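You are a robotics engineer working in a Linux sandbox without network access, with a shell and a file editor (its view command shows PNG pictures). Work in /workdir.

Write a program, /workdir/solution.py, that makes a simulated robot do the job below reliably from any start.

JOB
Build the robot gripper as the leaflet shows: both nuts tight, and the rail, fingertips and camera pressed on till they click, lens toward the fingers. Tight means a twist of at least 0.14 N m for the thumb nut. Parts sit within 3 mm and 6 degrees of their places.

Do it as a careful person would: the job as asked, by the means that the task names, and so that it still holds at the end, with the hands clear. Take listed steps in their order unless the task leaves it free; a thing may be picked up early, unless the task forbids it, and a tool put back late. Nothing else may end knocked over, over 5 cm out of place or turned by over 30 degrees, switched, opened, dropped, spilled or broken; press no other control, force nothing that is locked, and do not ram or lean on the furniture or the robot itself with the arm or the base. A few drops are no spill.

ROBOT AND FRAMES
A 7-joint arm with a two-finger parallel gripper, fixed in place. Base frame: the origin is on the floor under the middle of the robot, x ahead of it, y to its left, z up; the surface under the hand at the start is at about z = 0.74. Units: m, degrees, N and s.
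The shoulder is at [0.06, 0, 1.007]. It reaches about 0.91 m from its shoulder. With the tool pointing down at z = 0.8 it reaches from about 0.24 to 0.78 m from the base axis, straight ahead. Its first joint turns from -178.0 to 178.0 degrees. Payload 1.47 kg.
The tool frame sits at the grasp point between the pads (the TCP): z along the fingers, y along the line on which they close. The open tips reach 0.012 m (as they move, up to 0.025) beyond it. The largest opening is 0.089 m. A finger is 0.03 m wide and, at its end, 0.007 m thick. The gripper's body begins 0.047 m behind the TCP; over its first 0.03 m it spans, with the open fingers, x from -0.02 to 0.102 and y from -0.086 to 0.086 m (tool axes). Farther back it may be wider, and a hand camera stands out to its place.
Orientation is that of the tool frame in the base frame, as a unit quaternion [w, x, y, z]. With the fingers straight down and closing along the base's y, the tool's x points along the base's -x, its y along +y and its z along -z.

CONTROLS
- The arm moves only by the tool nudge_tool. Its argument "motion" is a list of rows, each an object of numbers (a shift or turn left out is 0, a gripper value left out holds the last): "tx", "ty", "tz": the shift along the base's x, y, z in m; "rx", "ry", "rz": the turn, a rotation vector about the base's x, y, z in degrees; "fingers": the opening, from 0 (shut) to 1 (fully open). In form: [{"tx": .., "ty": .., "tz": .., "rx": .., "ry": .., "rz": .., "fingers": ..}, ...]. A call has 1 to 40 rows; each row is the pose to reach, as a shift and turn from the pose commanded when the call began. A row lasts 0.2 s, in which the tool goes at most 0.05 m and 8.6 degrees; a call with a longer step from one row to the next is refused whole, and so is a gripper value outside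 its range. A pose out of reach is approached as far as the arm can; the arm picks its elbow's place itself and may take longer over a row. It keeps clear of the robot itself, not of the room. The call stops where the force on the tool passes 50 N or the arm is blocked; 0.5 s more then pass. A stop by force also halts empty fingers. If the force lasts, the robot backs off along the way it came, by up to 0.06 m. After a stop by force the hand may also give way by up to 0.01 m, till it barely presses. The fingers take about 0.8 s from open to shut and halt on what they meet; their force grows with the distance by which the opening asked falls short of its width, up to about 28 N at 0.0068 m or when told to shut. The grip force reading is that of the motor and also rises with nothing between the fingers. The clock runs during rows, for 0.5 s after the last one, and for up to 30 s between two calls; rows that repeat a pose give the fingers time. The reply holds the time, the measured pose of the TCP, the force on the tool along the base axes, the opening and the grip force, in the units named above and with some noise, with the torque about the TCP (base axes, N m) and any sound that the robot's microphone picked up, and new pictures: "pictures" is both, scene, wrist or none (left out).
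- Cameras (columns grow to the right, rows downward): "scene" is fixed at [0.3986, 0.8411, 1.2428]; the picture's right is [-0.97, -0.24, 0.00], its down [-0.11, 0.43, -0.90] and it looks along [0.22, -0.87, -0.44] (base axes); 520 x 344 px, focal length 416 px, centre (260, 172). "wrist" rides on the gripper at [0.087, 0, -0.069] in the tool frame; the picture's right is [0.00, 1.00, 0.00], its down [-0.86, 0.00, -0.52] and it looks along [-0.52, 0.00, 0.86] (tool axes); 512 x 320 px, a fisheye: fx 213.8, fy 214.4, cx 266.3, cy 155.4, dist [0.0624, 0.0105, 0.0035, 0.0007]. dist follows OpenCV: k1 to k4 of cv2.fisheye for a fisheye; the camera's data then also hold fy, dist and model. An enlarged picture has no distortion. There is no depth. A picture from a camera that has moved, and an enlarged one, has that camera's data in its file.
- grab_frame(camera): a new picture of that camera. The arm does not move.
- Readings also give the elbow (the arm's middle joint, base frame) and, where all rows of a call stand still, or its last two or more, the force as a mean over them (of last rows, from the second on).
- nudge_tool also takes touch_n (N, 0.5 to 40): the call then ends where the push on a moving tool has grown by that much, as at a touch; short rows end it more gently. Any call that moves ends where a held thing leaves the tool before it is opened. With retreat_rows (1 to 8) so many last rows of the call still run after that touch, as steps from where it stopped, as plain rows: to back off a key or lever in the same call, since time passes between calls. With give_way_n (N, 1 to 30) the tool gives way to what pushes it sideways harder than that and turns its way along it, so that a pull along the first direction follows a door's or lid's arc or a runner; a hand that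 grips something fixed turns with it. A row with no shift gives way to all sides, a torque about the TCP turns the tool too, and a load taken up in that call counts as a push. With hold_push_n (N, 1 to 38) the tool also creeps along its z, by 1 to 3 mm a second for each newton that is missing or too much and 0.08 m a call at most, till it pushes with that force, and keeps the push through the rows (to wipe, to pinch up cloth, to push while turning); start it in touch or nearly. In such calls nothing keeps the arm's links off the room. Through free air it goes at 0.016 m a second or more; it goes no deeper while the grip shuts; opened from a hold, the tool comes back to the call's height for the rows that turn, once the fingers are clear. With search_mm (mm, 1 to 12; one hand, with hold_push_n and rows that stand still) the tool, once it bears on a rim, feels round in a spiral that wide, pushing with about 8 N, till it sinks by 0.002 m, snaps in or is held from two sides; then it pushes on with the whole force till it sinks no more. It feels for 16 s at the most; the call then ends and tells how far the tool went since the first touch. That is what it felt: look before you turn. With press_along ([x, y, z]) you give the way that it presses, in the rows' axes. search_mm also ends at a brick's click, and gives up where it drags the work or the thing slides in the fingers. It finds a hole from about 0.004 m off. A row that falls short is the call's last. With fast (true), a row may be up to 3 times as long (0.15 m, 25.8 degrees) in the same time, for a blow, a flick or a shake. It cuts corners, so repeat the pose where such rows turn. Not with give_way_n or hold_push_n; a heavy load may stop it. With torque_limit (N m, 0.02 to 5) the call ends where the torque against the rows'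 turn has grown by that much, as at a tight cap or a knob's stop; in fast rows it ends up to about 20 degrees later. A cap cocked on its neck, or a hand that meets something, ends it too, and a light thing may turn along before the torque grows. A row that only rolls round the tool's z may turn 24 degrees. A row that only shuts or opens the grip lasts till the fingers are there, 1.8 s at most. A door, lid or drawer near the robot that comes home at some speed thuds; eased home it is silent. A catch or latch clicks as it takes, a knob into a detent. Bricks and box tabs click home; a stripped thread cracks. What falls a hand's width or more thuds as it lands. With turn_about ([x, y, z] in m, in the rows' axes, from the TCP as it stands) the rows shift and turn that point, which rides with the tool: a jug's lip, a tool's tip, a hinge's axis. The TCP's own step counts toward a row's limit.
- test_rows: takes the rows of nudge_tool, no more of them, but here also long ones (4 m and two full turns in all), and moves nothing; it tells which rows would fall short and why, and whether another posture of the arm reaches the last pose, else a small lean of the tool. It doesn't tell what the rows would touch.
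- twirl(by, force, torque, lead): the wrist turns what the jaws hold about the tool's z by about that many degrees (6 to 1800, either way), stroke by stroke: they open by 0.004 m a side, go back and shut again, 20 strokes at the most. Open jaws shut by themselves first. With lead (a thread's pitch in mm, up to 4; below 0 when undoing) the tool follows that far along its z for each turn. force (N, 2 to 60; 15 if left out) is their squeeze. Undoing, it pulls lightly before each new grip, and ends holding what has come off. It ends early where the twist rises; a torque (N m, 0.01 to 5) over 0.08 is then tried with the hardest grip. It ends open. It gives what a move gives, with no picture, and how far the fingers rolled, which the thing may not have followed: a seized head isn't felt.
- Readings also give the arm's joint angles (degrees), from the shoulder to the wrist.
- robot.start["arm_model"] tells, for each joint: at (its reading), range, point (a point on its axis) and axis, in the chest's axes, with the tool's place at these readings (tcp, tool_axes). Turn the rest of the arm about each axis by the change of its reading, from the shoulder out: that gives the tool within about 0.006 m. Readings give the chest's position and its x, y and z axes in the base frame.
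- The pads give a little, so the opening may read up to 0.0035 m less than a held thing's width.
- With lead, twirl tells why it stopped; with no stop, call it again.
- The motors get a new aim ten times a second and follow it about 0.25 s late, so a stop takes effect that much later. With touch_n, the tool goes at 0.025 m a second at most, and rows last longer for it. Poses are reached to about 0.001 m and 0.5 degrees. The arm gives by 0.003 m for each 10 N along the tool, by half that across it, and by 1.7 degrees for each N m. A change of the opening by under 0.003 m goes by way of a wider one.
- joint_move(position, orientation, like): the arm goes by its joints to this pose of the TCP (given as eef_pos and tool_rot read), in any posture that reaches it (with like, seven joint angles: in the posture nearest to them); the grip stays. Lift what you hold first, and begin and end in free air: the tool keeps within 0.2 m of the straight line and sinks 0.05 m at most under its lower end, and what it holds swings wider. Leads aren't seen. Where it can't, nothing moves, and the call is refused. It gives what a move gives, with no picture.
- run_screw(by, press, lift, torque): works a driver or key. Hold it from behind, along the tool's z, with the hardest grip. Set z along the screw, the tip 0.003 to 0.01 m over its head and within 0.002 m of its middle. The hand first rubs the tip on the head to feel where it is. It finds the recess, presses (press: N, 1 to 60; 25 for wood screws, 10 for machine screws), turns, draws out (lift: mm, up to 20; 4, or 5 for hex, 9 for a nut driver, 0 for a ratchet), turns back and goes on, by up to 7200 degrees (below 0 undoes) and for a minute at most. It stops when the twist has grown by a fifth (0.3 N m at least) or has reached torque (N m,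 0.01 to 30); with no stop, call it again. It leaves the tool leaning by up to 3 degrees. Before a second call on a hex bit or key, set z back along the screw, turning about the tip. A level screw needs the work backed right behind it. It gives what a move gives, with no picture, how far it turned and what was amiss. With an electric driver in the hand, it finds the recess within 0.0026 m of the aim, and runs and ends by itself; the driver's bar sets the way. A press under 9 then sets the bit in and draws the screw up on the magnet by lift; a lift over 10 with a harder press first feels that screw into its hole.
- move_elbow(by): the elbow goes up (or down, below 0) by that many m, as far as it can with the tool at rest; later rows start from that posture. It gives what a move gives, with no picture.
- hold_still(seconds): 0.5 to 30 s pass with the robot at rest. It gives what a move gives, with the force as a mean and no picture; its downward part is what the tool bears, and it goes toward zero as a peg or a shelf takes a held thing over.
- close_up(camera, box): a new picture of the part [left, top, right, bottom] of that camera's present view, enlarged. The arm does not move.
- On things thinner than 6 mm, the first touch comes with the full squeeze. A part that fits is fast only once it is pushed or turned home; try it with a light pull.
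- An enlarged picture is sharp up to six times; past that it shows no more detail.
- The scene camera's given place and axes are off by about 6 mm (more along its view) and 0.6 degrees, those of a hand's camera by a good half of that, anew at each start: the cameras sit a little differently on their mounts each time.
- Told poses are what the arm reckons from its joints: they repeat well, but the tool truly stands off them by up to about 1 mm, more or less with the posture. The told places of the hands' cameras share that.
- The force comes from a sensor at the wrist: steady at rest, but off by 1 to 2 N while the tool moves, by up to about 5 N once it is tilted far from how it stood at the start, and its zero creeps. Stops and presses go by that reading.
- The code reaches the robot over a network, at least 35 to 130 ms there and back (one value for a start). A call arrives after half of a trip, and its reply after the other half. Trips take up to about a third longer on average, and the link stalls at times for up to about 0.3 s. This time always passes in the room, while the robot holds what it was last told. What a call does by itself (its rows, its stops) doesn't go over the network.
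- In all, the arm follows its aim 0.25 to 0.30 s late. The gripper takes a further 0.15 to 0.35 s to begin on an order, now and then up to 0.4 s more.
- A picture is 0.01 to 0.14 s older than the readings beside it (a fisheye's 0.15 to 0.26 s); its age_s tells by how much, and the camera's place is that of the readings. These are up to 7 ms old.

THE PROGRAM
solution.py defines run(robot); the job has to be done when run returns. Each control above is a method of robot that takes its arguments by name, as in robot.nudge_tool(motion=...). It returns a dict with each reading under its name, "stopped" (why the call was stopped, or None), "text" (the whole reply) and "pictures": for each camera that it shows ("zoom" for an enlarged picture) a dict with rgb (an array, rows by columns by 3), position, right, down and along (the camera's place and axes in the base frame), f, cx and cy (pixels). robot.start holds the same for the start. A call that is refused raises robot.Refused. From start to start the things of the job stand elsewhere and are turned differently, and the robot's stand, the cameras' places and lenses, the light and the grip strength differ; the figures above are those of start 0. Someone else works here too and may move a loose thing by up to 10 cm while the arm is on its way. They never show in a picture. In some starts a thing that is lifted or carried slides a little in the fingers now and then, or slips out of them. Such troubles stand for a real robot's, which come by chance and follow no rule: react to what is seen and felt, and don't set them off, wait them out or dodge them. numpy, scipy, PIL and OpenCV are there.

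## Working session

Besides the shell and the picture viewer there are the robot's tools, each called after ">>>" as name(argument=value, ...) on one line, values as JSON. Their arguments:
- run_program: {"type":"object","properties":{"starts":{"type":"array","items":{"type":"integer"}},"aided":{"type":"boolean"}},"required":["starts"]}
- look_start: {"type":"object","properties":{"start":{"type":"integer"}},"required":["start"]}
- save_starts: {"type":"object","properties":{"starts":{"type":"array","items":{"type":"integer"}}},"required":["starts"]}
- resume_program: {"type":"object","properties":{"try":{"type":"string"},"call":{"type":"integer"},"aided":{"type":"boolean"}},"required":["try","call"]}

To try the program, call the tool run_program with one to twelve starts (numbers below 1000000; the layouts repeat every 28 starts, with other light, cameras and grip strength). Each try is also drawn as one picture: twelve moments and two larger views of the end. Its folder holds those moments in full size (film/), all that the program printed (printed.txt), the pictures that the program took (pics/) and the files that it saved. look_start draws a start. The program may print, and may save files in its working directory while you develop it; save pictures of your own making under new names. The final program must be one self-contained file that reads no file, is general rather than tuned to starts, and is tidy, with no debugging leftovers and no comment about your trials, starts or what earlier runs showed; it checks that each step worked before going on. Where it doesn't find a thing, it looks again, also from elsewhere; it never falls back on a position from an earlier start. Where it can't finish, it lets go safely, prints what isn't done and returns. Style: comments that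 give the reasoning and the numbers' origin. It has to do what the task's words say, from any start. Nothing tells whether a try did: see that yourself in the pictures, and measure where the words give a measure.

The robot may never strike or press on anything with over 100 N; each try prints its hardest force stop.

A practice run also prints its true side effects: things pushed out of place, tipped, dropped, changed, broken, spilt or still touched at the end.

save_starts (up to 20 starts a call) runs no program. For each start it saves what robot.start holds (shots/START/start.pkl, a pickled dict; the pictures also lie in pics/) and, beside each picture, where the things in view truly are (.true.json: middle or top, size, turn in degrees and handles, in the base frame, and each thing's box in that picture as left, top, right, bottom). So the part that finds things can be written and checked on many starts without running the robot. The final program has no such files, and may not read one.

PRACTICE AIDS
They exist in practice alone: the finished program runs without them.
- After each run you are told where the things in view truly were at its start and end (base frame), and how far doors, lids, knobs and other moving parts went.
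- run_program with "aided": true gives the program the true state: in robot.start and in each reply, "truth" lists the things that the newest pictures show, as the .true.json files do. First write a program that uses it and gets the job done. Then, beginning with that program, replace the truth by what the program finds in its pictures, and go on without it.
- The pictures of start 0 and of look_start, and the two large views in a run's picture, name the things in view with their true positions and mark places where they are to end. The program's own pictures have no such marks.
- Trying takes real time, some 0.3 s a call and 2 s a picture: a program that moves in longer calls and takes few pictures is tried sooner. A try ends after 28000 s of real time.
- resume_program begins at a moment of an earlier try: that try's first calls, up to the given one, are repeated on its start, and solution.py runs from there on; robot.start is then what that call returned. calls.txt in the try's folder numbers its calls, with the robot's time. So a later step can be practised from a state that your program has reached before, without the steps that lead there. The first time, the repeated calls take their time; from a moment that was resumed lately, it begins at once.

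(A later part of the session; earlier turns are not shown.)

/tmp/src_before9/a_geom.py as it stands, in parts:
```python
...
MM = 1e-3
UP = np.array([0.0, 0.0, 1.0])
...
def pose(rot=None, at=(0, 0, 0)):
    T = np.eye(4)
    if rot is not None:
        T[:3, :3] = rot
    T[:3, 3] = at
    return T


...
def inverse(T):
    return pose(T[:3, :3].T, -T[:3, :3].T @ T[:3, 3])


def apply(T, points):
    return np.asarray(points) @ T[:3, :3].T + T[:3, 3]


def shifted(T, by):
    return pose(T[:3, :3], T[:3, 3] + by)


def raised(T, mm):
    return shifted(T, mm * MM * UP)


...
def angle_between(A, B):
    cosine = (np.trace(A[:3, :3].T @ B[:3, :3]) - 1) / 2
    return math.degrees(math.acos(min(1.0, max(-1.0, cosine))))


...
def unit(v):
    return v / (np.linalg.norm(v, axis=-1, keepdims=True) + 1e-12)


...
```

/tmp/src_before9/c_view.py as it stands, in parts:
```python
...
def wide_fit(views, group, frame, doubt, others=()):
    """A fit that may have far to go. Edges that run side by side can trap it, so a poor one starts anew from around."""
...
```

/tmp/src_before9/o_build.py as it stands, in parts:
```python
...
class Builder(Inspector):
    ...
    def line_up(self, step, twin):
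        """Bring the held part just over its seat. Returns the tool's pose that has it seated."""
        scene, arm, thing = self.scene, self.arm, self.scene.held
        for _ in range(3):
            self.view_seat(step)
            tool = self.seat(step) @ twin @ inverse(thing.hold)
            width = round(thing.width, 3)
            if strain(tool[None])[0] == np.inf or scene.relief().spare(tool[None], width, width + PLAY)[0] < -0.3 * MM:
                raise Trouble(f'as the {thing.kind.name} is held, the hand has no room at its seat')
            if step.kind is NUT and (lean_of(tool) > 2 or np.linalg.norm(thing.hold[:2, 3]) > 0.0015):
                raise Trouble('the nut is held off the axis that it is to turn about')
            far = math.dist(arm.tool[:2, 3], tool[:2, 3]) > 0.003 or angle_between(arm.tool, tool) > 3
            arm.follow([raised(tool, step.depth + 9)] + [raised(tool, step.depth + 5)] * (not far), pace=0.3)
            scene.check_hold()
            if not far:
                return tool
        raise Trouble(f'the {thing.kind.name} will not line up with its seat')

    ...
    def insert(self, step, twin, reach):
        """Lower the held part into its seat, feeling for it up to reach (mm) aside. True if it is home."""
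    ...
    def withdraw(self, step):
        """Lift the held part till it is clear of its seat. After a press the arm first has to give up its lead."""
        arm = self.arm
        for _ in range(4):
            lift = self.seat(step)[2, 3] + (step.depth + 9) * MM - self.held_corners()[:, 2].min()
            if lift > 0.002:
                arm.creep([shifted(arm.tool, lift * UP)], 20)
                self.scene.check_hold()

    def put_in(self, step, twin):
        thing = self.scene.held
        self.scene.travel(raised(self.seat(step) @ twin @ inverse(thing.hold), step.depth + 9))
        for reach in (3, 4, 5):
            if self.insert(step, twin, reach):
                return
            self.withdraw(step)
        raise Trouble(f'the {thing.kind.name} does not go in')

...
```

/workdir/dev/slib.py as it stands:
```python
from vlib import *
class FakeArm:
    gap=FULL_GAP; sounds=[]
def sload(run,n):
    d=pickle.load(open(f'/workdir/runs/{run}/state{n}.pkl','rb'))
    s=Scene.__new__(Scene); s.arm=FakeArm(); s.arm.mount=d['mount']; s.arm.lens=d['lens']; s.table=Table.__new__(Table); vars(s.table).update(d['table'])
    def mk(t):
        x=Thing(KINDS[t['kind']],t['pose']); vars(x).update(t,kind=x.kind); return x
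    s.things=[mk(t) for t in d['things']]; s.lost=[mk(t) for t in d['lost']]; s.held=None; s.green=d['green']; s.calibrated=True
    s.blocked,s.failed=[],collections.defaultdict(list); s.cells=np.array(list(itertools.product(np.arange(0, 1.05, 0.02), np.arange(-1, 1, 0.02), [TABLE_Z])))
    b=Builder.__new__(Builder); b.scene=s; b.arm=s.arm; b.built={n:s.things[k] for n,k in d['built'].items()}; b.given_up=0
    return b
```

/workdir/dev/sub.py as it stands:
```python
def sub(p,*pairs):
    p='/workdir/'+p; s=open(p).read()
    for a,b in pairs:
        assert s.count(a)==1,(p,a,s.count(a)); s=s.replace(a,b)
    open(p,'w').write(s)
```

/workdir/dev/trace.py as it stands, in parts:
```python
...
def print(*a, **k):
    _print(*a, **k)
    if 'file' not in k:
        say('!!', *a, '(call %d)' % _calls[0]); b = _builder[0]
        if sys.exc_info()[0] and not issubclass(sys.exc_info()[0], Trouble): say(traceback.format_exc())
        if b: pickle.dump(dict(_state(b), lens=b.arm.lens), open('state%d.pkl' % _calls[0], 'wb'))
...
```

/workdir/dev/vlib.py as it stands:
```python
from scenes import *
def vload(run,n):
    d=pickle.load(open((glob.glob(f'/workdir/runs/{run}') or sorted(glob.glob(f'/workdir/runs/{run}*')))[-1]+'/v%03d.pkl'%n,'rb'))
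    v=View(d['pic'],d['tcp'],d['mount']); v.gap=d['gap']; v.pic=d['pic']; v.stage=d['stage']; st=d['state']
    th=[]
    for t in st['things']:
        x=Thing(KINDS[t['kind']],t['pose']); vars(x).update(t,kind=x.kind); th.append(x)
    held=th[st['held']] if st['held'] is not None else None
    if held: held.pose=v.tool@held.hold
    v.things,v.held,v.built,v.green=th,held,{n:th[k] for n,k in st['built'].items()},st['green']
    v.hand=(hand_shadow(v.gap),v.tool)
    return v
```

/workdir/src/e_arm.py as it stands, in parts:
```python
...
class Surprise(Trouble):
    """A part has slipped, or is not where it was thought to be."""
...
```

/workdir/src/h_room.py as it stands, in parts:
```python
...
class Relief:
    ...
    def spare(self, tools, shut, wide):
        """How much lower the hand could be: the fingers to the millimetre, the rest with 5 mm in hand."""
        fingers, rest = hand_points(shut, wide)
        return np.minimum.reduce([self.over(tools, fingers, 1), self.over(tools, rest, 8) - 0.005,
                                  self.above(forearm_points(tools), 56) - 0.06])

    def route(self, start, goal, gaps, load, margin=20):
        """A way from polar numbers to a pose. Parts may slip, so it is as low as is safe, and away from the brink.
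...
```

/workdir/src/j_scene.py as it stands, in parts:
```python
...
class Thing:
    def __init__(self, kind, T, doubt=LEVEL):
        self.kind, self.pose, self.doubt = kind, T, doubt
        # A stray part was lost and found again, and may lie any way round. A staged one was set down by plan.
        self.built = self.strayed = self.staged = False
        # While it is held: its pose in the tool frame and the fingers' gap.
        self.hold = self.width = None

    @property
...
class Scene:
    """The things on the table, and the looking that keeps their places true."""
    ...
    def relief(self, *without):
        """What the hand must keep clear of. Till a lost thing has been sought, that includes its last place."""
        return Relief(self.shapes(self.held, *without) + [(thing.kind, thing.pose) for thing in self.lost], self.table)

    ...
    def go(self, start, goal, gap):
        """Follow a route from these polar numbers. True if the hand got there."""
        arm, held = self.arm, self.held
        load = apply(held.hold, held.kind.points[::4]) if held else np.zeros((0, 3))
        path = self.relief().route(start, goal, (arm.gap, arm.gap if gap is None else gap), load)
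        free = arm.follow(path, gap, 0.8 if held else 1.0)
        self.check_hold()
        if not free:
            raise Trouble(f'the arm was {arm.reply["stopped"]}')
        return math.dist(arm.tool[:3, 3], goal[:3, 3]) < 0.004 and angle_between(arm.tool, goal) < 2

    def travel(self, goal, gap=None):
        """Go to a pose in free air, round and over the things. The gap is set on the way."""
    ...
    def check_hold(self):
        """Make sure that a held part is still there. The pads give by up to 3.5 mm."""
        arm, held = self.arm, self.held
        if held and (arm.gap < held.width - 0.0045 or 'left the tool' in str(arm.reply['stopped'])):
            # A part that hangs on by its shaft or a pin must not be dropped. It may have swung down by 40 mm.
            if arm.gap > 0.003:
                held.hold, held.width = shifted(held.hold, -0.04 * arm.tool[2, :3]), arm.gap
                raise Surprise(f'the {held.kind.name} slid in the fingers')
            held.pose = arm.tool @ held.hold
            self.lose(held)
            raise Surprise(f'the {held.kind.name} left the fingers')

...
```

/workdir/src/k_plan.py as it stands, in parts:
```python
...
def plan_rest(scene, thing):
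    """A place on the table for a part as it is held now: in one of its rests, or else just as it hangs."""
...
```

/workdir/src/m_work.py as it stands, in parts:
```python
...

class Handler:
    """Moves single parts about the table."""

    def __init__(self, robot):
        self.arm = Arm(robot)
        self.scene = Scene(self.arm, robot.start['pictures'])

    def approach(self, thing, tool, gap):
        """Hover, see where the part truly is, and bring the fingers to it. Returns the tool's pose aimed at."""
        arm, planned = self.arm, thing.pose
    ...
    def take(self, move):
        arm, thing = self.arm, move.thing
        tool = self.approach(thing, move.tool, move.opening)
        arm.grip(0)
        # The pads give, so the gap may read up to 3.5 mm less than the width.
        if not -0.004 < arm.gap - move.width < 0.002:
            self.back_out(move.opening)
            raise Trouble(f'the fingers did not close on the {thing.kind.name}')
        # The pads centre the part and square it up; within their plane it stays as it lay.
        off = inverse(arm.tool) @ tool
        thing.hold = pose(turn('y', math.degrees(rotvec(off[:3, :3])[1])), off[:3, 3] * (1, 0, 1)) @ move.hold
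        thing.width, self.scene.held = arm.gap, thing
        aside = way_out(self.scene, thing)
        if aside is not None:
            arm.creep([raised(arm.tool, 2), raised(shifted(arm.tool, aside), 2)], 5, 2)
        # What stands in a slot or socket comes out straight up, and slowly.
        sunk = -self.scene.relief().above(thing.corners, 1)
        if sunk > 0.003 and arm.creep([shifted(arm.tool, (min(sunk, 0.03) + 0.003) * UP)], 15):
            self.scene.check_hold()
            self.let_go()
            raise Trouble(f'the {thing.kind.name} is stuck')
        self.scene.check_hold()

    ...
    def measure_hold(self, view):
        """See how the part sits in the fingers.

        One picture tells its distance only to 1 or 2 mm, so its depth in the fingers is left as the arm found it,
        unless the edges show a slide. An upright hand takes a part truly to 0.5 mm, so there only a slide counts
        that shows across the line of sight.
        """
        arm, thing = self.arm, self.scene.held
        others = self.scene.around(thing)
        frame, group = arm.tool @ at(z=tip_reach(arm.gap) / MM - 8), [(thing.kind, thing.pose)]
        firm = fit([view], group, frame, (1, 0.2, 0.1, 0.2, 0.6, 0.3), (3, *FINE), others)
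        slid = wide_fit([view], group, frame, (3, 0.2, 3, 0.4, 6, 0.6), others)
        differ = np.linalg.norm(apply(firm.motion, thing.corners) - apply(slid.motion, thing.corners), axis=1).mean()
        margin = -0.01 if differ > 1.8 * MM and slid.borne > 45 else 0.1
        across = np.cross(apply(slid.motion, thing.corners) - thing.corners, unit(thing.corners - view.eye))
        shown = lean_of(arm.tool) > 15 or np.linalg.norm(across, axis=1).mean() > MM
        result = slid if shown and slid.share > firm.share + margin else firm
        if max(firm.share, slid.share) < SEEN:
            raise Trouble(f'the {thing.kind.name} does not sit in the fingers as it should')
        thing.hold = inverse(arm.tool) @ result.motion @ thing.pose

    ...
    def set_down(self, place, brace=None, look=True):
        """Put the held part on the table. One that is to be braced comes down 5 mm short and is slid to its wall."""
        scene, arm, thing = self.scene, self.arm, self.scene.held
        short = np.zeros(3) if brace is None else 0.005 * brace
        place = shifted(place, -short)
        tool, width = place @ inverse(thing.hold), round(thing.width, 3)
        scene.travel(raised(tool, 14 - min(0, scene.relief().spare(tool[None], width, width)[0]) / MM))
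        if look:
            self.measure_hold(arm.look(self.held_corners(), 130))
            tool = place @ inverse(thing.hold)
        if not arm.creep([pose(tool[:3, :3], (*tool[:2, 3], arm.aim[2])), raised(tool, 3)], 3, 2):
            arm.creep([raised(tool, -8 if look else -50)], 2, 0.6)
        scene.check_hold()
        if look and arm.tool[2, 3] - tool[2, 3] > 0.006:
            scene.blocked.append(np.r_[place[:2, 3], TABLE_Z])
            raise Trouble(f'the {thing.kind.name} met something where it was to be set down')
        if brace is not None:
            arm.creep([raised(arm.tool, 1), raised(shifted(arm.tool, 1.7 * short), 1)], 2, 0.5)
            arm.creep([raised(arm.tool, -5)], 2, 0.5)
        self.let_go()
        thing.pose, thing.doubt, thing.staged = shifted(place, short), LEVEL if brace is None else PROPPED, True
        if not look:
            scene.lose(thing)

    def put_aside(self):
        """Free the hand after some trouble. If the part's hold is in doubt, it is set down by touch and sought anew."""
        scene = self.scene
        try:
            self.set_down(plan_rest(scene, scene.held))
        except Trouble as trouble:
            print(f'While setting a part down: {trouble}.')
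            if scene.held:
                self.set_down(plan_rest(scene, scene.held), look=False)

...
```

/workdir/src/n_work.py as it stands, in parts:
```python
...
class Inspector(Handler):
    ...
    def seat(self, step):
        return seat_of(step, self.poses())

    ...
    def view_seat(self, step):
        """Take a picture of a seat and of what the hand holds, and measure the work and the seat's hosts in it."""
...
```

View /tmp/a.png

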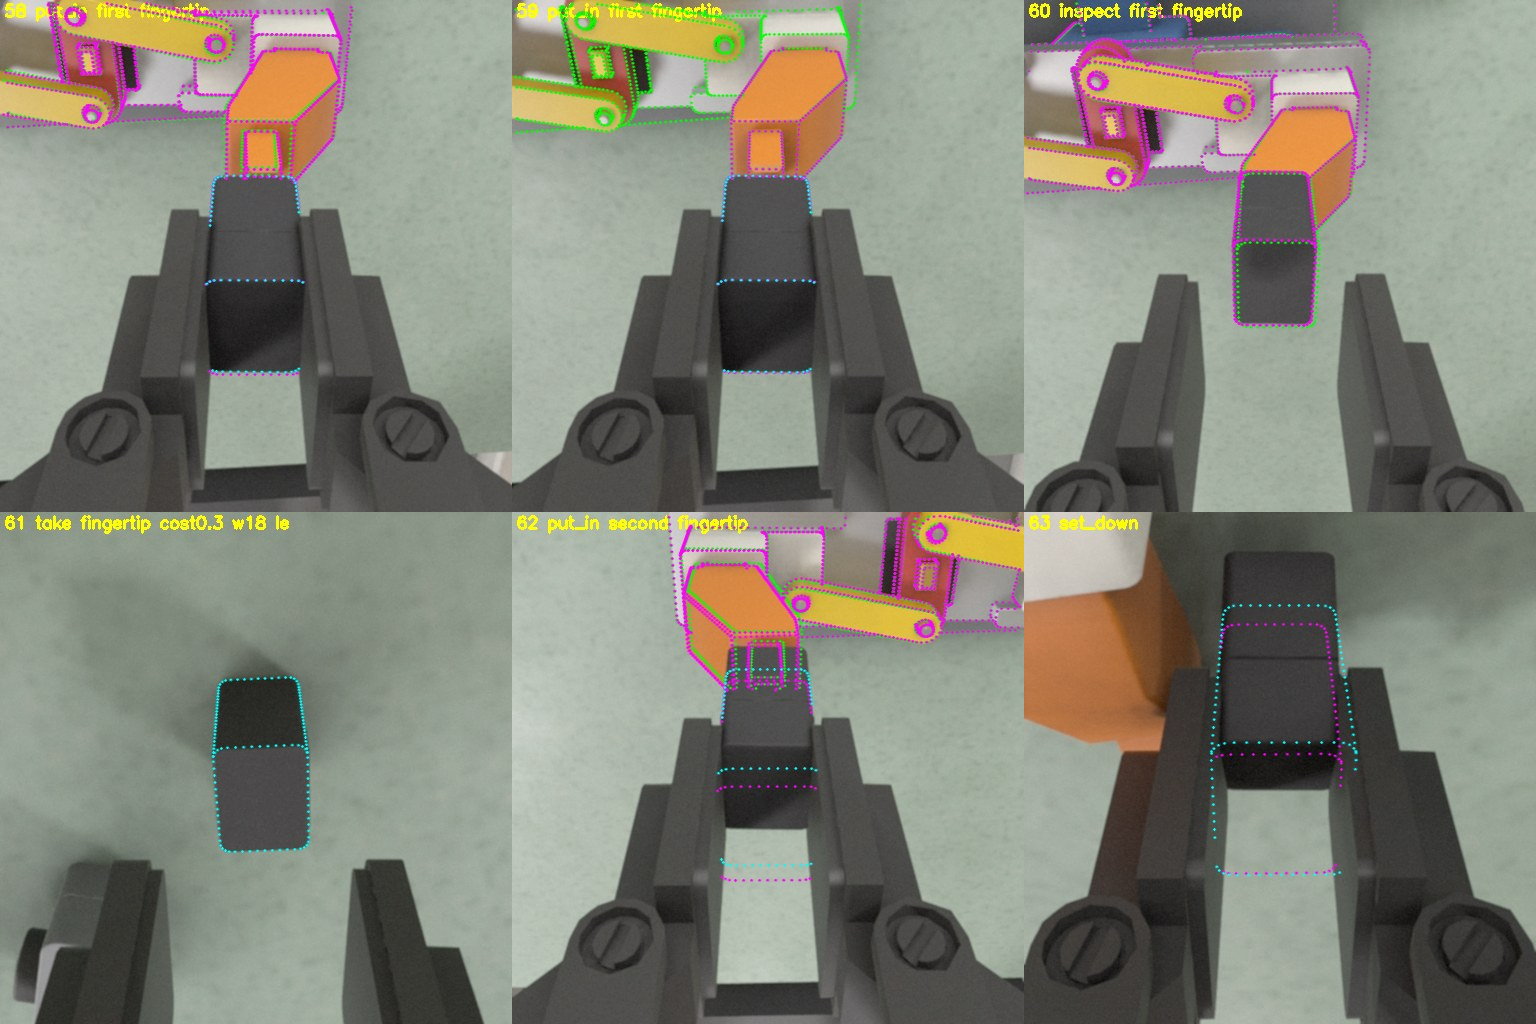

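```bash
cd /workdir && python - <<'EOF'
import sys; sys.path.insert(0,'dev')
from sub import sub
sub('src/j_scene.py',('''            # A part that hangs on by its shaft or a pin must not be dropped. It may have swung down by 40 mm.
            if arm.gap > 0.003:
                held.hold, held.width = shifted(held.hold, -0.04 * arm.tool[2, :3]), arm.gap
''','''            # A part that hangs on by its shaft or a pin must not be dropped.
            if arm.gap > 0.003:
                held.width = arm.gap
'''),('''        load = apply(held.hold, held.kind.points[::4]) if held else np.zeros((0, 3))
        path = self.relief().route(start, goal, (arm.gap, arm.gap if gap is None else gap), load)
''','''        load = apply(held.hold, held.kind.points[::4]) if held else np.zeros((0, 3))
        load = np.vstack([load, *(load - held.sag * MM * tool[2, :3] for tool in (arm.tool, goal) if held)])
        path = self.relief().route(start, goal, (arm.gap, arm.gap if gap is None else gap), load)
'''),('''        # While it is held: its pose in the tool frame and the fingers' gap.
        self.hold = self.width = None
''','''        # While it is held: its pose in the tool frame, the fingers' gap, and how much lower (mm) it may hang.
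        self.hold = self.width = self.sag = None
'''))
sub('src/m_work.py',('''class Handler:
''','''# How much lower (mm) a carried part may hang: if it slides unnoticed, and once its hold is in doubt.
SLIDE, SWING = 12, 40


class Handler:
'''),('''        thing.width, self.scene.held = arm.gap, thing
''','''        thing.width, thing.sag, self.scene.held = arm.gap, SLIDE, thing
'''),('''        slid = wide_fit([view], group, frame, (3, 0.2, 3, 0.4, 6, 0.6), others)
''','''        slid = None
        for drop in (np.eye(4), pose(at=-SLIDE * MM * unit(UP - frame[2, 1] * frame[:3, 1]))):
            if slid is None or slid.share < 0.8:
                result = wide_fit([view], [(thing.kind, drop @ thing.pose)], frame, (3, 0.2, 3, 0.4, 6, 0.6), others)
                if slid is None or result.share > slid.share + 0.15:
                    slid = result._replace(motion=result.motion @ drop)
'''),('''        scene.travel(raised(tool, 14 - min(0, scene.relief().spare(tool[None], width, width)[0]) / MM))
''','''        scene.travel(raised(tool, 12 + thing.sag - min(0, scene.relief().spare(tool[None], width, width)[0]) / MM))
'''),('''raised(tool, -8 if look else -50)''','''raised(tool, -15)'''),('''        scene = self.scene
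        try:
            self.set_down(plan_rest(scene, scene.held))
''','''        scene = self.scene
        scene.held.sag = SWING
        try:
            self.set_down(plan_rest(scene, scene.held))
'''))
sub('src/o_build.py',('''        for _ in range(3):
            self.view_seat(step)
            tool = self.seat(step) @ twin @ inverse(thing.hold)
''','''        for _ in range(4):
            middle = apply(thing.hold, thing.kind.centre)
            self.view_seat(step)
            if math.dist(middle, apply(thing.hold, thing.kind.centre)) > 0.007:
                raise Surprise(f'the {thing.kind.name} slid too far in the fingers to be pressed home')
            tool = self.seat(step) @ twin @ inverse(thing.hold)
'''),('''            far = math.dist(arm.tool[:2, 3], tool[:2, 3]) > 0.003 or angle_between(arm.tool, tool) > 3
''','''            off = arm.tool[:3, 3] - raised(tool, step.depth + 9)[:3, 3]
            far = math.hypot(*off[:2]) > 0.003 or off[2] > 0.008 or angle_between(arm.tool, tool) > 3
'''),('''inverse(thing.hold), step.depth + 9))
        for reach''','''inverse(thing.hold), step.depth + 15 + SLIDE))
        for reach'''))
EOF
cat dev/holds2.py; cat dev/scenes.py | head -40
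```

```text
import sys,glob,re,numpy as np,collections
P=re.compile(r'(fit|wide) v(\d+) (\w+): share ([\d.]+) n(\d+) d\[([^\]]*)\] r\[([^\]]*)\]')
T=collections.defaultdict(lambda:collections.defaultdict(list))
for d in sorted(sum((glob.glob('/workdir/runs/'+a+'*') for a in sys.argv[1:]),[])):
    L=open(d+'/trace.txt').read().split('\n'); first=False
    for a,b in zip(L,L[1:]):
        if a.startswith(' take'): first=int(re.search(r'lean(\d+)',a)[1])<12
        A,B=P.search(a),P.search(b)
        if A and B and A[1]=='fit' and B[1]=='wide' and A[2]==B[2] and A[3]==B[3] and first:
            first=False; f=lambda s:np.array(s.split(),float)
            T[d[-11:]][A[3]].append((f(B[6])[2],f(A[6])[0]))
K='housing nut servo rail crank slider link finger fingertip post camera'.split()
np.set_printoptions(precision=1)
print(' '*12,*['%9s'%k for k in K])
for col in (0,1):
  for d in T: print('%12s'%d,*['%9.1f'%np.median([r[col] for r in T[d][k]]) if T[d][k] else ' '*9 for k in K])
  print()
from t_fit import *
import json
KINDS={k.name:k for k in [*KIT,LEAFLET]}
class FakeArm: pass
def scene_of(s):
    """A scene from a saved survey if there is one, else from the truth."""
    pics=pickle.load(open(f'/workdir/shots/{s}/start.pkl','rb'))['pictures']
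    sc=Scene(FakeArm(),pics)
    fs=sorted(glob.glob(f'/workdir/runs/*_start{s}/scene.pkl'))
    if fs:
        d=pickle.load(open(fs[-1],'rb')); vars(sc.table).update(d['table'])
        sc.things=[Thing(KINDS[n],T) for n,T in d['things']]
    else:
        for t in truth(s):
            if t['name'] in NAMES: sc.things.append(Thing(*true_pose(t)))
        for p in sc.of(POST): sc.things.append(Thing(RACK,p.pose@inverse(POST_IN_RACK)))
    return sc,bool(fs)
if __name__=='__main__':
    for s in range(28):
        sc,real=scene_of(s); errs=[]
        if real:
            for t in truth(s):
                if t['name'] in NAMES:
                    k,T=true_pose(t); b=min(sc.of(k),key=lambda x:apart(k,x.pose,T))
                    errs.append((round(apart(k,b.pose,T)*1e3,1),round(min(angle_between(b.pose@tw,T) for tw in k.twins),1),k.name))
        r=lambda th:np.linalg.norm((th.middle-SHOULDER)[:2])
        f=sc.of(FOOT)[0]; p=sc.of(POST)[0]
        print(s,'foot r %.2f y-dir %4.0f'%(r(f),(heading(f.pose[:3,1])-heading(f.middle-SHOULDER)+90)%180-90),'post r %.3f dir %4.0f'%(r(p),heading(p.pose[:3,1])-heading(p.middle-SHOULDER)),
          'far:',' '.join('%s%.2f'%(t.kind.name[:4],r(t)) for t in sc.things if r(t)>.72 and t.kind not in(POST,RACK,LEAFLET)), (max(errs),max((e for e in errs if e[2]!='nut'),key=lambda e:e[1])) if errs else '')
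```

```bash
cd /workdir/dev && cat > t_hold.py <<'EOF'
import sys,os,time
from slib import *
def test(run,n,quiet=False):
    v=vload(run,n)
    if v.held is None: return
    s=Scene.__new__(Scene); a=FakeArm(); a.gap=v.gap; a.tool=v.tool; s.arm=a; s.things=v.things; s.held=v.held
    h=Handler.__new__(Handler); h.arm=a; h.scene=s; before=v.held.hold.copy(); k=v.held.kind
    try: h.measure_hold(v); d=(apply(v.held.hold,k.centre)-apply(before,k.centre))/MM; msg='d%s a%.1f'%(np.round(d,1),angle_between(before,v.held.hold)); big=np.linalg.norm(d)>4
    except Trouble as e: msg=str(e); big=True
    if big or not quiet: print(run,n,v.stage,k.name,msg)
    return 1
if __name__=='__main__':
    test('022_start78',62); test('022_start78',63); test('022_start73',56); test('022_start73',57)
    c=0
    for run in sys.argv[1:]:
        for f in sorted(glob.glob(f'/workdir/runs/{run}/v*.pkl')):
            st=pickle.load(open(f,'rb'))['stage']
            if st.startswith(('put_in','set_down')): c+=test(run,int(f[-7:-4]),True) or 0
    print(c)
EOF
(python t_hold.py 022_start{59,65,66,68,69,70} > /tmp/h1.txt 2>&1 & python t_hold.py 022_start{71,73,75,77,78,83} > /tmp/h2.txt 2>&1; wait); cat /tmp/h1.txt; tail -n +5 /tmp/h2.txt
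```

```text
022_start78 62 put_in second fingertip  fingertip d[ 2.4  0.3 11.8] a5.7
022_start78 63 set_down  fingertip d[11.4  0.2  6.8] a1.0
022_start73 56 put_in rail  rail d[  2.1  -0.2 -16.2] a12.4
022_start73 57 set_down  rail d[  2.1  -0.2 -17. ] a12.8
022_start59 89 set_down  camera the camera does not sit in the fingers as it should
022_start59 106 set_down   post the post does not sit in the fingers as it should
022_start59 107 set_down  post the post does not sit in the fingers as it should
022_start65 90 set_down  camera d[ 5.8 -0.1 -8. ] a2.1
022_start65 107 set_down   post the post does not sit in the fingers as it should
022_start65 108 set_down  post the post does not sit in the fingers as it should
022_start69 97 put_in first finger  finger d[-1.2 -0.   7.8] a2.1
022_start70 19 set_down   nut d[-4.2  0.   4.3] a3.5
137
022_start73 56 put_in rail  rail d[  2.1  -0.2 -16.2] a12.4
022_start73 57 set_down  rail d[  2.1  -0.2 -17. ] a12.8
022_start78 11 put_in housing  housing d[-0.1  0.   5.1] a1.0
022_start78 62 put_in second fingertip  fingertip d[ 2.4  0.3 11.8] a5.7
022_start78 63 set_down  fingertip d[11.4  0.2  6.8] a1.0
022_start78 97 set_down   slider the slider does not sit in the fingers as it should
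022_start78 98 set_down  slider the slider does not sit in the fingers as it should
022_start78 146 put_in camera  camera d[-0.4  0.1  4.9] a1.7
127
```

```bash
cd /workdir && sed -i 's/thing.kind.centre)) > 0.007:/thing.kind.centre)) > 0.01:/' src/o_build.py && cat src/d_hand.py src/f_table.py src/g_find.py src/g_tumbled.py; awk 'length>120{print FILENAME": "FNR": "length}' src/*.py | wc -l
```

```text
# ---------------------------------------------------------------------------
# The hand: its shape in the tool frame (mm), and the camera's true place on it
# ---------------------------------------------------------------------------

FULL_GAP = 0.089


def tip_reach(gap):
    """How far the fingers end beyond the TCP. They swing on 55 mm links, from 25 mm shut to 12 mm open."""
    return (math.sqrt(55 ** 2 - (gap / MM / 2 - 9) ** 2) - 29.8) * MM


def hand_boxes(gap):
    """The fingers and the rest of the hand, as two lists of boxes (x, y and z ranges in mm)."""
    g, tip = gap / MM / 2, tip_reach(gap) / MM
    knuckle = 58 + 0.62 * g
    fingers = [((-16, 16), (g, g + 7), (tip - 20, tip)), ((-15, 15), (g, g + 13), (tip - 48, tip - 18))]
    linkage = [((-18, 18), (g + 2, g + 33), (tip - 70, tip - 42)), ((-9, 9), (g + 20, knuckle), (-90, -32 - 0.4 * g))]
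    fingers, linkage = ([(x, sorted(np.multiply(y, s)), z) for x, y, z in boxes for s in SIDES]
                        for boxes in (fingers, linkage))
    body = [((-25, 25), (-52, 52), (-80, -47)), ((-38, 38), (-52, 52), (-150, -80)), ((-59, -35), (-25, 25), (-127, -76)),
            ((69, 108), (-15, 15), (-99, -57)), ((35, 75), (-6, 6), (-125, -85)), ((-46, 46), (-62, 62), (-215, -150))]
    return fingers, linkage + body


class Boxes:
    """A shape made of boxes along the axes."""

    def __init__(self, boxes):
        self.low, self.high = np.moveaxis(np.array(boxes, float) * MM, -1, 0)

    def hides(self, points, eye):
        way = (eye - points)[:, None] + 1e-9
        a, b = (self.low - points[:, None]) / way, (self.high - points[:, None]) / way
        return (np.maximum(np.minimum(a, b).max(-1), 0) < np.minimum(np.maximum(a, b).min(-1), 1)).any(1)


def hand_shadow(gap):
    """What of the hand stands before its own camera, made 1 mm fatter but for the pads' faces."""
    fingers, rest = hand_boxes(gap)
    return Boxes([np.add(box, ((-1, 1), (-0.3, 1) if box[1][0] >= 0 else (-1, 0.3), (0, 0.5)))
                  for box in fingers + rest[:2]] + [rest[4]])


class FingerOutline:
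    """The straight stretches of the open fingers' outline, as the hand camera sees them."""
    # From and to, for one finger: x, y from the pad's face, and z from the tip.
    LINES = (((-14.45, 0, -37), (-14.45, 0, -7)), ((-10, 0, -0.87), (10, 0, -0.87)),
             ((15.06, 2.8, -0.85), (15.06, 6.2, -0.85)), ((16.28, 6.81, -15), (16.28, 6.81, -6)))

    def __init__(self, gap):
        ends = np.array(self.LINES) * MM + (0, gap / 2, tip_reach(gap))
        ends = np.vstack([ends * (1, s, 1) for s in SIDES])
        self.points = np.vstack([np.linspace(a, b, 10) for a, b in ends])
        self.tangents = np.repeat(unit(ends[:, 1] - ends[:, 0]), 10, 0)
        self.centre, self.radius = np.zeros(3), gap

    def facing(self, eye):
        return np.ones((2, len(self.points)), bool)

    def hides(self, points, eye):
        return np.zeros(len(points), bool)


def mount_from_fingers(views, gap):
    """The camera's true place on the tool, and how well the pictures bear it out."""
    for view in views:
        # Black-on-black edges within a finger must not distract from its outline.
        view.log = np.maximum(view.log, np.percentile(view.log, 20) + 0.25)
        view.tool, view.blurred = np.eye(4), {}
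        view.place(NOMINAL_MOUNT)
    fits = [fit(views, [(FingerOutline(gap), np.eye(4))], NOMINAL_MOUNT, (4, 4, 4, 0.6, 0.6, 0.6),
                (reach, reach, 4, 3, 2, 1.5, 1, 0.6, 0.5, 0.5)) for reach in (5, 8, 12)]
    best = max(fits, key=lambda f: f.share)
    return inverse(best.motion) @ NOMINAL_MOUNT, best.share


# ---------------------------------------------------------------------------
# The table's outline
# ---------------------------------------------------------------------------

TABLE_Z = 0.74


def hue(log):
    """Two numbers for the colour of log RGB values, free of brightness: red and blue against green."""
    return log[..., ::2] - log[..., 1:2]


def commonest(hues):
    """The densest spot among the hues, found by shifting a shrinking window."""
    middle = np.median(hues, 0)
    for width in (0.2, 0.1, 0.06, 0.04, 0.04):
        weight = np.exp(-((hues - middle) ** 2).sum(1) / (2 * width ** 2)) + 1e-12
        middle = weight @ hues / weight.sum()
    return middle


def table_outline(pictures):
    """The table's corners, from where both start pictures show its colour on the table's plane."""
    cell = 0.01
    x, y = np.meshgrid(np.arange(-0.1, 1.3, cell), np.arange(-1.2, 1.2, cell), indexing='ij')
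    plane = np.stack([x, y, np.full_like(x, TABLE_Z)], -1)
    ahead = (x > 0.3) & (np.hypot(x, y) < 0.7)
    table = np.zeros(x.shape, np.uint8)
    for picture in pictures.values():
        local = (plane - picture['position']) @ np.c_[picture['right'], picture['down'], picture['along']]
        if 'dist' in picture:
            pixels = fisheye_pixels(picture, local)
        else:
            pixels = local[..., :2] / np.maximum(local[..., 2:], 0.01) * picture['f'] + (picture['cx'], picture['cy'])
        rgb = lookup(cv2.GaussianBlur(picture['rgb'].astype(np.float32), (0, 0), 1), pixels)
        shown = ((pixels > 0) & (pixels < picture['rgb'].shape[1::-1])).all(-1) & (rgb.mean(-1) > 35)
        hues = hue(np.log(rgb + 12))
        # The table is green, so it is among the greener half of what lies ahead.
        near = hues[shown & ahead]
        own = commonest(near[near.sum(1) <= np.median(near.sum(1))])
        table |= cv2.morphologyEx((shown & (np.linalg.norm(hues - own, axis=-1) < 0.07)).astype(np.uint8),
                                  cv2.MORPH_OPEN, np.ones((5, 5)))
    count, labels = cv2.connectedComponents(table)
    largest = 1 + np.bincount(labels.ravel(), minlength=count)[1:].argmax()
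    return cv2.boxPoints(cv2.minAreaRect(plane[labels == largest][:, :2].astype(np.float32))).astype(float)


class Table:
    """The work surface. Walls may stand at any of its edges but the robot's."""

    def __init__(self, pictures):
        corners = table_outline(pictures)
        mids = (corners + np.roll(corners, -1, 0)) / 2
        self.normals = unit(mids - corners.mean(0))
        self.offsets = (self.normals * mids).sum(1)
        self.walled = self.normals @ SHOULDER[:2] < self.offsets

    def inside(self, points, walls_only=False):
        """How far within the table's edges the points lie."""
        depth = self.offsets - np.asarray(points)[..., :2] @ self.normals.T
        return (depth[..., self.walled] if walls_only else depth).min(-1)

    def widen(self, points):
        """Take in points where closer pictures showed the table: glare may have hidden some of it."""
        self.offsets = np.maximum(self.offsets, np.percentile(points @ self.normals.T, 99.8, axis=0))


# ---------------------------------------------------------------------------
# Finding things: colour gives the spot, the silhouette the turn, the edges the pose
# ---------------------------------------------------------------------------

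# Each colour against the table's beside it, in log units: red, blue, and the range of brightness.
TINTS = {'red': (1.05, 0.03, -1.5, 0.3), 'orange': (0.69, -0.68, -1.3, 0.4), 'blue': (-0.25, 0.52, -1.8, 0.3),
         'yellow': (0.30, -1.27, -1.1, 0.4), 'brass': (0.33, -0.74, -1.2, 0.5), 'green': (-0.43, -0.38, -1.4, 0.3),
         'wood': (0.35, -0.31, -0.9, 0.5), 'black': (0.12, 0.10, -3.0, -0.5), 'slate': (0.10, 0.12, -0.8, 0.35),
         'grey': (0.10, 0.12, -0.9, 0.45), 'steel': (0.11, 0.09, -0.8, 0.8), 'white': (0.13, 0.06, -1.0, 1.0),
         'paper': (0.17, 0.01, -0.7, 1.0)}


def green_of(views):
    """The table's hue under this light: the commonest among the greener half of the pictures."""
    hues = np.vstack([hue(view.smooth(2.0)[::8, ::8]).reshape(-1, 2) for view in views])
    return commonest(hues[hues.sum(1) <= np.median(hues.sum(1))])


class Scan:
    """A view at half size, with each pixel's colour taken against that of the table around it."""

    def __init__(self, view, green, gap):
        self.view, self.hand = view, (hand_shadow(gap), view.tool)
        log = cv2.resize(view.smooth(1.0), None, fx=0.5, fy=0.5, interpolation=cv2.INTER_AREA)
        image = np.dstack([hue(log), log.mean(-1)])
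        self.size = np.array(image.shape[1::-1])
        self.ground = view.onto(np.indices(self.size).T * 2 + 0.5, TABLE_Z)
        back = inverse(view.tool)
        self.open = ~self.hand[0].hides(apply(back, self.ground.reshape(-1, 3)), apply(back, view.eye))
        self.open = self.open.reshape(image.shape[:2])
        bare = np.linalg.norm(image[..., :2] - green, axis=-1) < 0.08
        for _ in range(2):
            weight = cv2.erode((bare & self.open).astype(np.float32), np.ones((5, 5))) + 1e-6
            sums = np.dstack([image * weight[..., None], weight])
            sums = cv2.blur(cv2.blur(sums, (61, 61)), (61, 61)) + 0.01 * sums.mean((0, 1))
            self.tint = image - sums[..., :3] / sums[..., 3:]
            bare = (np.linalg.norm(self.tint[..., :2], axis=-1) < 0.06) & (np.abs(self.tint[..., 2]) < 0.7)
        self.bare = bare & self.open

    def coloured(self, colour):
        """Where the colour shows. Shade takes up to 40 % off a hue's strength."""
        *own, dark, bright = TINTS[colour]
        own, hues = np.array(own), self.tint[..., :2]
        strength = np.clip(hues @ own / (own @ own), 0.6 if own @ own > 0.1 else 1, 1.1)
        near = np.linalg.norm(hues - strength[..., None] * own, axis=-1) < 0.075 + 0.08 * np.linalg.norm(own)
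        return near & (self.tint[..., 2] > dark) & (self.tint[..., 2] < bright) & self.open & ~self.bare

    def silhouette(self, solid, T, corner=(0, 0), size=None, hollows=False):
        """A mask of the solid, or of those of its hollows that go right through it."""
        mask = np.zeros((self.size if size is None else size)[::-1], np.uint8)
        for prism in solid.prisms:
            if (prism.colour is None and prism.low == 0 and prism.high < 0.01) if hollows else prism.colour:
                pixels = (self.view.project(apply(T, prism.corners())) - 0.5) / 2 - corner
                cv2.fillConvexPoly(mask, cv2.convexHull((pixels * 8).astype(np.int32)), 1, shift=3)
        return mask

    def fill(self, kind, T):
        """Pixel counts: of the kind's colour, of bare table and in all, within the silhouette and just round it."""
        mask = self.silhouette(kind, T)
        inside = cv2.erode(mask, np.ones((3, 3))) > self.silhouette(kind, T, hollows=True)
        ring = cv2.dilate(mask, np.ones((11, 11))) > cv2.dilate(mask, np.ones((5, 5)))
        fields = np.array([self.coloured(kind.colour), self.bare, self.open])
        return np.array([fields[:, inside].sum(1), fields[:, ring].sum(1)])

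    def shows(self, kind, T):
        """The share of a thing that is in the picture and clear of the hand."""
        pixels = (self.view.project(apply(T, kind.points)) / 2).astype(int)
        x, y = pixels[self.view.within(pixels * 2)].T
        return self.open[y, x].sum() / len(pixels)

    def unexplained(self, kind, known):
        """Where the kind's colour shows, and no known thing of a like colour is."""
        mask = self.coloured(kind.colour)
        for other, T in known:
            if np.linalg.norm(np.subtract(TINTS[other.colour][:2], TINTS[kind.colour][:2])) < 0.6 or other is LEAFLET:
                mask &= cv2.dilate(self.silhouette(other, T), np.ones((3, 3))) == 0
        return mask

    def guesses(self, kind, rests, known, floor):
        """Rough poses for the kind at each patch of its colour that no known thing explains.

        floor tells the height at which a thing would lie at a given point, or None off the table.
        """
        mask = cv2.morphologyEx(np.uint8(self.unexplained(kind, known)), cv2.MORPH_OPEN, np.ones((3, 3)))
        field = mask.astype(np.float32) - self.bare
        _, _, boxes, middles = cv2.connectedComponentsWithStats(mask)
        for (left, top, width, height, area), middle in zip(boxes[1:], middles[1:]):
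            level = floor(self.view.onto(middle * 2 + 0.5, TABLE_Z + 0.01))
            if level is not None:
                patch = (np.array([left, top]), np.array([width, height]), area, middle)
                found = [g for rest in rests for g in self.turned(kind, shifted(rest, level * UP), patch, field)]
                found.sort(key=lambda g: -g[0])
                yield [T for score, T in found[:6 + 2 * len(rests)] if score > max(0.4, found[0][0] - 0.2)]

    def turned(self, kind, rest, patch, field):
        """For each turn of a resting kind, the place where its silhouette covers the patch best."""
        corner, extent, area, middle = patch
        height = apply(rest, kind.centre)[2]
        seed = self.view.onto(middle * 2 + 0.5, height)
        half = int(0.65 * self.view.f * kind.radius / ((seed - self.view.eye) @ self.view.camera[:3, 2])) + 4
        if half > 200:
            return
        middle, size = middle.round().astype(int), np.array([2 * half + 1] * 2)
        slack = np.maximum(extent // 2, half // 2)
        around = cv2.warpAffine(field, np.c_[np.eye(2), half + slack - middle], size + 2 * slack, flags=cv2.INTER_NEAREST)
        upright = sum(np.allclose(rest[2, :3], (rest @ twin)[2, :3], atol=0.01) for twin in kind.twins)
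        for yaw in np.arange(0, 360 / upright, 7.5 if kind.radius > 0.06 else 15):
            T = pose(turn('z', yaw)) @ rest
            T = shifted(T, seed - apply(T, kind.centre))
            inside = self.silhouette(kind, T, middle - half, size)
            if not 0.3 * inside.sum() < area < 8 * inside.sum():
                continue
            ring = cv2.dilate(inside, np.ones((7, 7))) - inside
            match = cv2.matchTemplate(around, inside - np.float32(0.4) * ring, cv2.TM_CCORR)
            _, best, _, where = cv2.minMaxLoc(match)
            there = self.view.onto((middle + where - slack) * 2 + 0.5, height)
            yield best / (inside.sum() + 0.4 * ring.sum()), shifted(T, there - seed)


def settled(views, kind, T, others, shift=8, reaches=(6, 4, 3, 2, 1.2, 1)):
    """Fit a thing that lies on a level surface of known height."""
    result = fit(views, [(kind, T)], pose(at=apply(T, kind.centre)), (shift, shift, 0.02, 0.02, 0.02, 1.5 * shift),
                 reaches, others)
    return result.motion @ T, result


def merit(scans, kind, T, known):
    """How well the scans bear out a thing in this pose, from 0 to 1.

    Its edges must be there, its colour must fill it and not go on beyond it, and one scan must show most of it.
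    """
    (own, bare, whole), (beyond, _, ring) = sum(scan.fill(kind, T) for scan in scans)
    fits = [settled([scan.view], kind, T, [scan.hand, *known], 2, (2, 1.2, 1))[1] for scan in scans]
    borne = sum(result.borne for result in fits)
    if whole < 20 or borne < 12:
        return 0.0
    share = borne / sum(result.expected for result in fits)
    colour = min(1, (own - 2 * bare) / (0.8 * whole)) - max(0, 1.5 * beyond / ring - 0.15)
    return math.sqrt(share * max(0, colour)) * min(1, max(scan.shows(kind, T) for scan in scans) / 0.8)


def sightings(scans, kind, rests, known, floor):
    """The places where the scans show a thing of this kind, as (merit, pose), the best first."""
    found = []
    for scan in scans:
        for guesses in scan.guesses(kind, rests, known, floor):
            fits = [settled([scan.view], kind, T, [scan.hand]) for T in guesses]
            for T, result in sorted(fits, key=lambda f: -f[1].share * f[1].borne ** 0.25)[:4]:
                if result.share > 0.3 and not any(alike(kind, T, other) for _, other in found):
                    showing = [s for s in scans if s.shows(kind, T) > 0.2]
                    T, _ = settled([s.view for s in showing], kind, T, known, 3, (3, 2, 2))
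                    found.append((merit(showing or [scan], kind, T, known), T))
    found.sort(key=lambda f: -f[0])
    return [f for k, f in enumerate(found) if all(apart(kind, f[1], T) > 0.6 * kind.radius for _, T in found[:k])]


def alike(kind, A, B):
    return apart(kind, A, B) < 0.003 and min(angle_between(A @ twin, B) for twin in kind.twins) < 8


def apart(kind, A, B):
    return np.linalg.norm(apply(A, kind.centre) - apply(B, kind.centre))


def table_points(scans):
    """Points of the table that the scans show bare."""
    patches = [cv2.erode(scan.bare.astype(np.uint8), np.ones((7, 7)))[::3, ::3] > 0 for scan in scans]
    return np.vstack([scan.ground[::3, ::3][patch] for scan, patch in zip(scans, patches)])[:, :2]


def leaflet_places(scans):
    """The leaflet's pose, from the longest straight border of paper and table that is no table edge.

    Where not all of its lower edge was seen, there is a pose for each end that it may have.
    """
    border = []
    for scan in scans:
        paper = cv2.morphologyEx(scan.coloured('paper').astype(np.uint8), cv2.MORPH_OPEN, np.ones((2, 2)))
        table = cv2.morphologyEx(scan.bare.astype(np.uint8), cv2.MORPH_OPEN, np.ones((5, 5)))
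        border.append(scan.ground[(paper > 0) & (cv2.dilate(table, np.ones((5, 5))) > 0)][:, :2])
    border = np.unique((np.vstack(border) / 0.003).round(), axis=0) * 0.003
    hull = ConvexHull(table_points(scans)).equations
    inner = border[(border @ hull[:, :2].T + hull[:, 2]).max(1) < -0.02]
    if len(inner) < 60:
        return []
    ways = np.array([turn('z', a)[:2, 0] for a in np.arange(-100, 100, 0.5)])
    bins = np.arange(0.5, 1.2, 0.003)
    votes = np.array([np.convolve(np.histogram(inner @ way, bins)[0], (1, 1, 1), 'same') for way in ways])
    k, n = np.unravel_index(votes.argmax(), votes.shape)
    back, along = ways[k], ways[k][::-1] * (1, -1)
    edge = border[np.abs(border @ back - bins[n] - 0.0015) < 0.005]
    marks = np.sort(edge @ along)
    held = np.searchsorted(marks, marks + 0.425) - np.arange(len(marks))
    first, last = marks[held.argmax()], marks[held.argmax() + held.max() - 1]
    if last - first < 0.15:
        return []
    return [pose(turn('z', heading(along)), (*(back * np.median(edge @ back) + along * middle), TABLE_Z))
            for middle in (first + 0.21, last - 0.21)]


# ---------------------------------------------------------------------------
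# Finding a part that fell on the work, and may lie in any pose
# ---------------------------------------------------------------------------

RANDOM = np.random.default_rng(0)
RIGHT_TURNS = Rotation.create_group('O').as_matrix()
# Edges are sorted by their direction in the picture into so many classes.
SLANTS = 8


@functools.cache
def aspects(kind):
    """A kind as it looks from all round: the directions, and for each 32 edge points, their tangents and their worth."""
    ways, rows, worths = unit(RANDOM.normal(size=(500, 3))), [], []
    for eye in kind.centre + 0.25 * ways:
        front, outline = kind.facing(eye)
        worth = (front & ~kind.hides(kind.points, eye)) * np.where(outline, 1.0, 0.4)
        worth *= np.linalg.norm(np.cross(unit(eye - kind.points), kind.tangents), axis=1)
        rows.append(np.searchsorted(np.cumsum(worth), (np.arange(32) + 0.5) / 32 * worth.sum()))
        worths.append(worth.sum())
    return ways, kind.points[rows] - kind.centre, kind.tangents[rows], worths / np.mean(worths)


class Clues:
    """What a scan shows of a kind, beyond what the known things explain."""

    def __init__(self, scan, kind, known):
        self.view, self.kind = scan.view, kind
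        view, image = scan.view, scan.view.smooth(1.0)
        across, down = (cv2.Sobel(image, -1, *way, scale=1 / 8) for way in ((1, 0), (0, 1)))
        angles = np.arange(SLANTS) * math.pi / SLANTS
        slopes = np.array([contrast(math.cos(a) * down - math.sin(a) * across) for a in angles])
        slope, slant = 1e4 * slopes.max(0), slopes.argmax(0)
        edges = cv2.Canny(*(np.int16(slope * way[slant]) for way in (-np.sin(angles), np.cos(angles))), 80, 160, L2gradient=True)
        points, tangents, _ = seen_edges(view, known, np.eye(4), [])
        pixels, slants = self.on_picture(points, tangents)
        self.distances, clear = [], scan.open.copy()
        for other, T in known:
            if other is LEAFLET:
                clear &= scan.silhouette(other, T) == 0
        for k in range(SLANTS):
            near = np.isin((np.arange(SLANTS) - k + 1) % SLANTS, (0, 1, 2))
            explained = np.zeros_like(edges)
            explained[tuple(pixels[::-1, near[slants]])] = 1
            fresh = (edges > 0) & near[slant] & (cv2.dilate(explained, np.ones((7, 7))) == 0) & np.kron(clear, np.ones((2, 2), bool))
            self.distances.append(cv2.distanceTransform(np.uint8(~fresh), cv2.DIST_L2, 3))
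        self.distances = np.array(self.distances)
        # The kind's colour speaks for it, but less where a known thing has that colour too.
        self.colour = clear * (0.6 * scan.coloured(kind.colour) + 0.4 * scan.unexplained(kind, known))
        # What lies beyond the picture is looked up on its border.
        self.colour[[0, -1]] = self.colour[:, [0, -1]] = 0
        self.distances[:, [0, -1]] = self.distances[..., [0, -1]] = math.inf

    def pixels(self, points):
        return np.moveaxis(np.clip(self.view.project(points) + 0.5, 0, self.view.size - 1).astype(int), -1, 0)

    def on_picture(self, points, tangents):
        x, y = np.moveaxis(self.view.project(points + MM * tangents) - self.view.project(points), -1, 0)
        return self.pixels(points), np.rint(np.arctan2(y, x) * SLANTS / math.pi).astype(int) % SLANTS

    def score(self, rots, middles, reach):
        """How well the picture speaks for each of many poses, where edges count up to reach (px) away."""
        ways, points, tangents, worths = aspects(self.kind)
        nearest = (((self.view.eye - middles)[:, None] @ rots)[:, 0] @ ways.T).argmax(1)
        turned = rots.transpose(0, 2, 1)
        (x, y), slants = self.on_picture(points[nearest] @ turned + middles[:, None], tangents[nearest] @ turned)
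        edges = np.maximum(0, 1 - self.distances[slants, y, x] / reach).mean(1)
        x, y = self.pixels(self.kind.inner @ turned + middles[:, None]) // 2
        return edges * np.sqrt(worths[nearest]) + 0.6 * self.colour[y, x].mean(1)


def likely_poses(clues, kind, spots, spread):
    """The poses within spread of the spots that the clues speak for most, bred from a crowd of random ones."""
    def scores_of(rots, middles, reach):
        return sum(clue.score(rots, middles, reach) for clue in clues)

    # The first crowd shows where the part may be, and the second gathers there.
    middles = RANDOM.choice(spots, 20000) + RANDOM.uniform(-1, 1, (20000, 3)) * spread
    best = np.argsort(-scores_of(Rotation.random(len(middles), RANDOM).as_matrix(), middles, 20))
    middles = np.repeat(middles[best[:1000]], 20, 0) + RANDOM.normal(size=middles.shape) * 5 * MM
    rots = Rotation.random(len(middles), RANDOM).as_matrix()
    scores = scores_of(rots, middles, 16)
    # A turn about one of the part's own axes moves its edges by so much for each radian.
    levers = np.sqrt(kind.radius ** 2 - ((kind.high - kind.low) / 2) ** 2)
    for count, reach, rounds in ((3000, 14, 8), (1500, 10, 12), (600, 7, 20), (300, 5, 30), (150, 3, 30)):
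        best = np.argsort(-scores)[:count]
        rots, middles = rots[best], middles[best]
        scores = scores_of(rots, middles, reach)
        for _ in range(rounds):
            size = reach * RANDOM.choice((0.05, 0.15, 0.4), (count, 1)) * MM
            new_rots = rots @ Rotation.from_rotvec(RANDOM.normal(size=(count, 3)) * 1.5 * size / levers).as_matrix()
            # Turned by right angles, a part often fills much the same space.
            new_rots = new_rots @ np.where(RANDOM.random((count, 1, 1)) < 0.25, RANDOM.choice(RIGHT_TURNS, count), np.eye(3))
            new_middles = middles + RANDOM.normal(size=(count, 3)) * size
            new_scores = scores_of(new_rots, new_middles, reach)
            better = new_scores > scores
            rots[better], middles[better], scores[better] = new_rots[better], new_middles[better], new_scores[better]
    poses = []
    for k in np.argsort(-scores):
        T = pose(rots[k], middles[k] - rots[k] @ kind.centre)
        if len(poses) < 10 and not any(alike(kind, T, other) for other in poses):
            poses.append(T)
    return poses


def fallen_pose(scans, kind, known, guesses, spot, spread):
    """The best pose for a part within spread of a spot, as a fit whose motion is that pose."""
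    views, clues = [scan.view for scan in scans], [Clues(scan, kind, known) for scan in scans]

    def solid(points):
        return np.any([points[:, 2] < TABLE_Z, *(other.occupies(apply(inverse(U), points)) for other, U in known)], 0)

    def refined(T, method, *reaches):
        T = method(views, [(kind, T)], T @ pose(at=kind.centre), (4, 4, 4, 9, 9, 9), *reaches, known).motion @ T
        # The pictures disagree by a millimetre, so each is judged after a small fit of its own.
        fits = [fit([scan.view], [(kind, T)], T, (1, 1, 1, 0.1, 0.1, 0.1), (2, 1.2, 1), [scan.hand, *known])
                for scan in scans]
        # A part neither lies within other things nor floats over them, and a few edges prove nothing.
        clash = solid(apply(T, kind.inner + kind.centre) + MM * UP).mean()
        borne = sum(result.borne for result in fits) * (1 - clash)
        floats = not any(solid(apply(T, kind.points) - drop * UP).any() for drop in (2 * MM, 5 * MM))
        return Fit(T, borne * (0.8 if floats else 1), 12 + sum(result.expected for result in fits))

    def best():
        return max(found, key=lambda result: result.evidence)

    found = []
    for _ in range(3):
        found += [refined(T, fit, (3, 3, 2, 2, 1.2, 1)) for T in guesses + likely_poses(clues, kind, [spot], spread)]
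        found += [refined(result.motion, wide_fit) for result in sorted(found, key=lambda f: -f.evidence)[:2]]
        # A part's two ends may differ by no more than a shaft or a socket.
        found += [refined(T, wide_fit) for T in kind.flipped(best().motion)]
        if best().share > 0.8:
            break
        # A poor fit is mostly on the right spot, but the wrong way round.
        guesses, spot, spread = [], apply(best().motion, kind.centre), 0.02
    return best()
34
```

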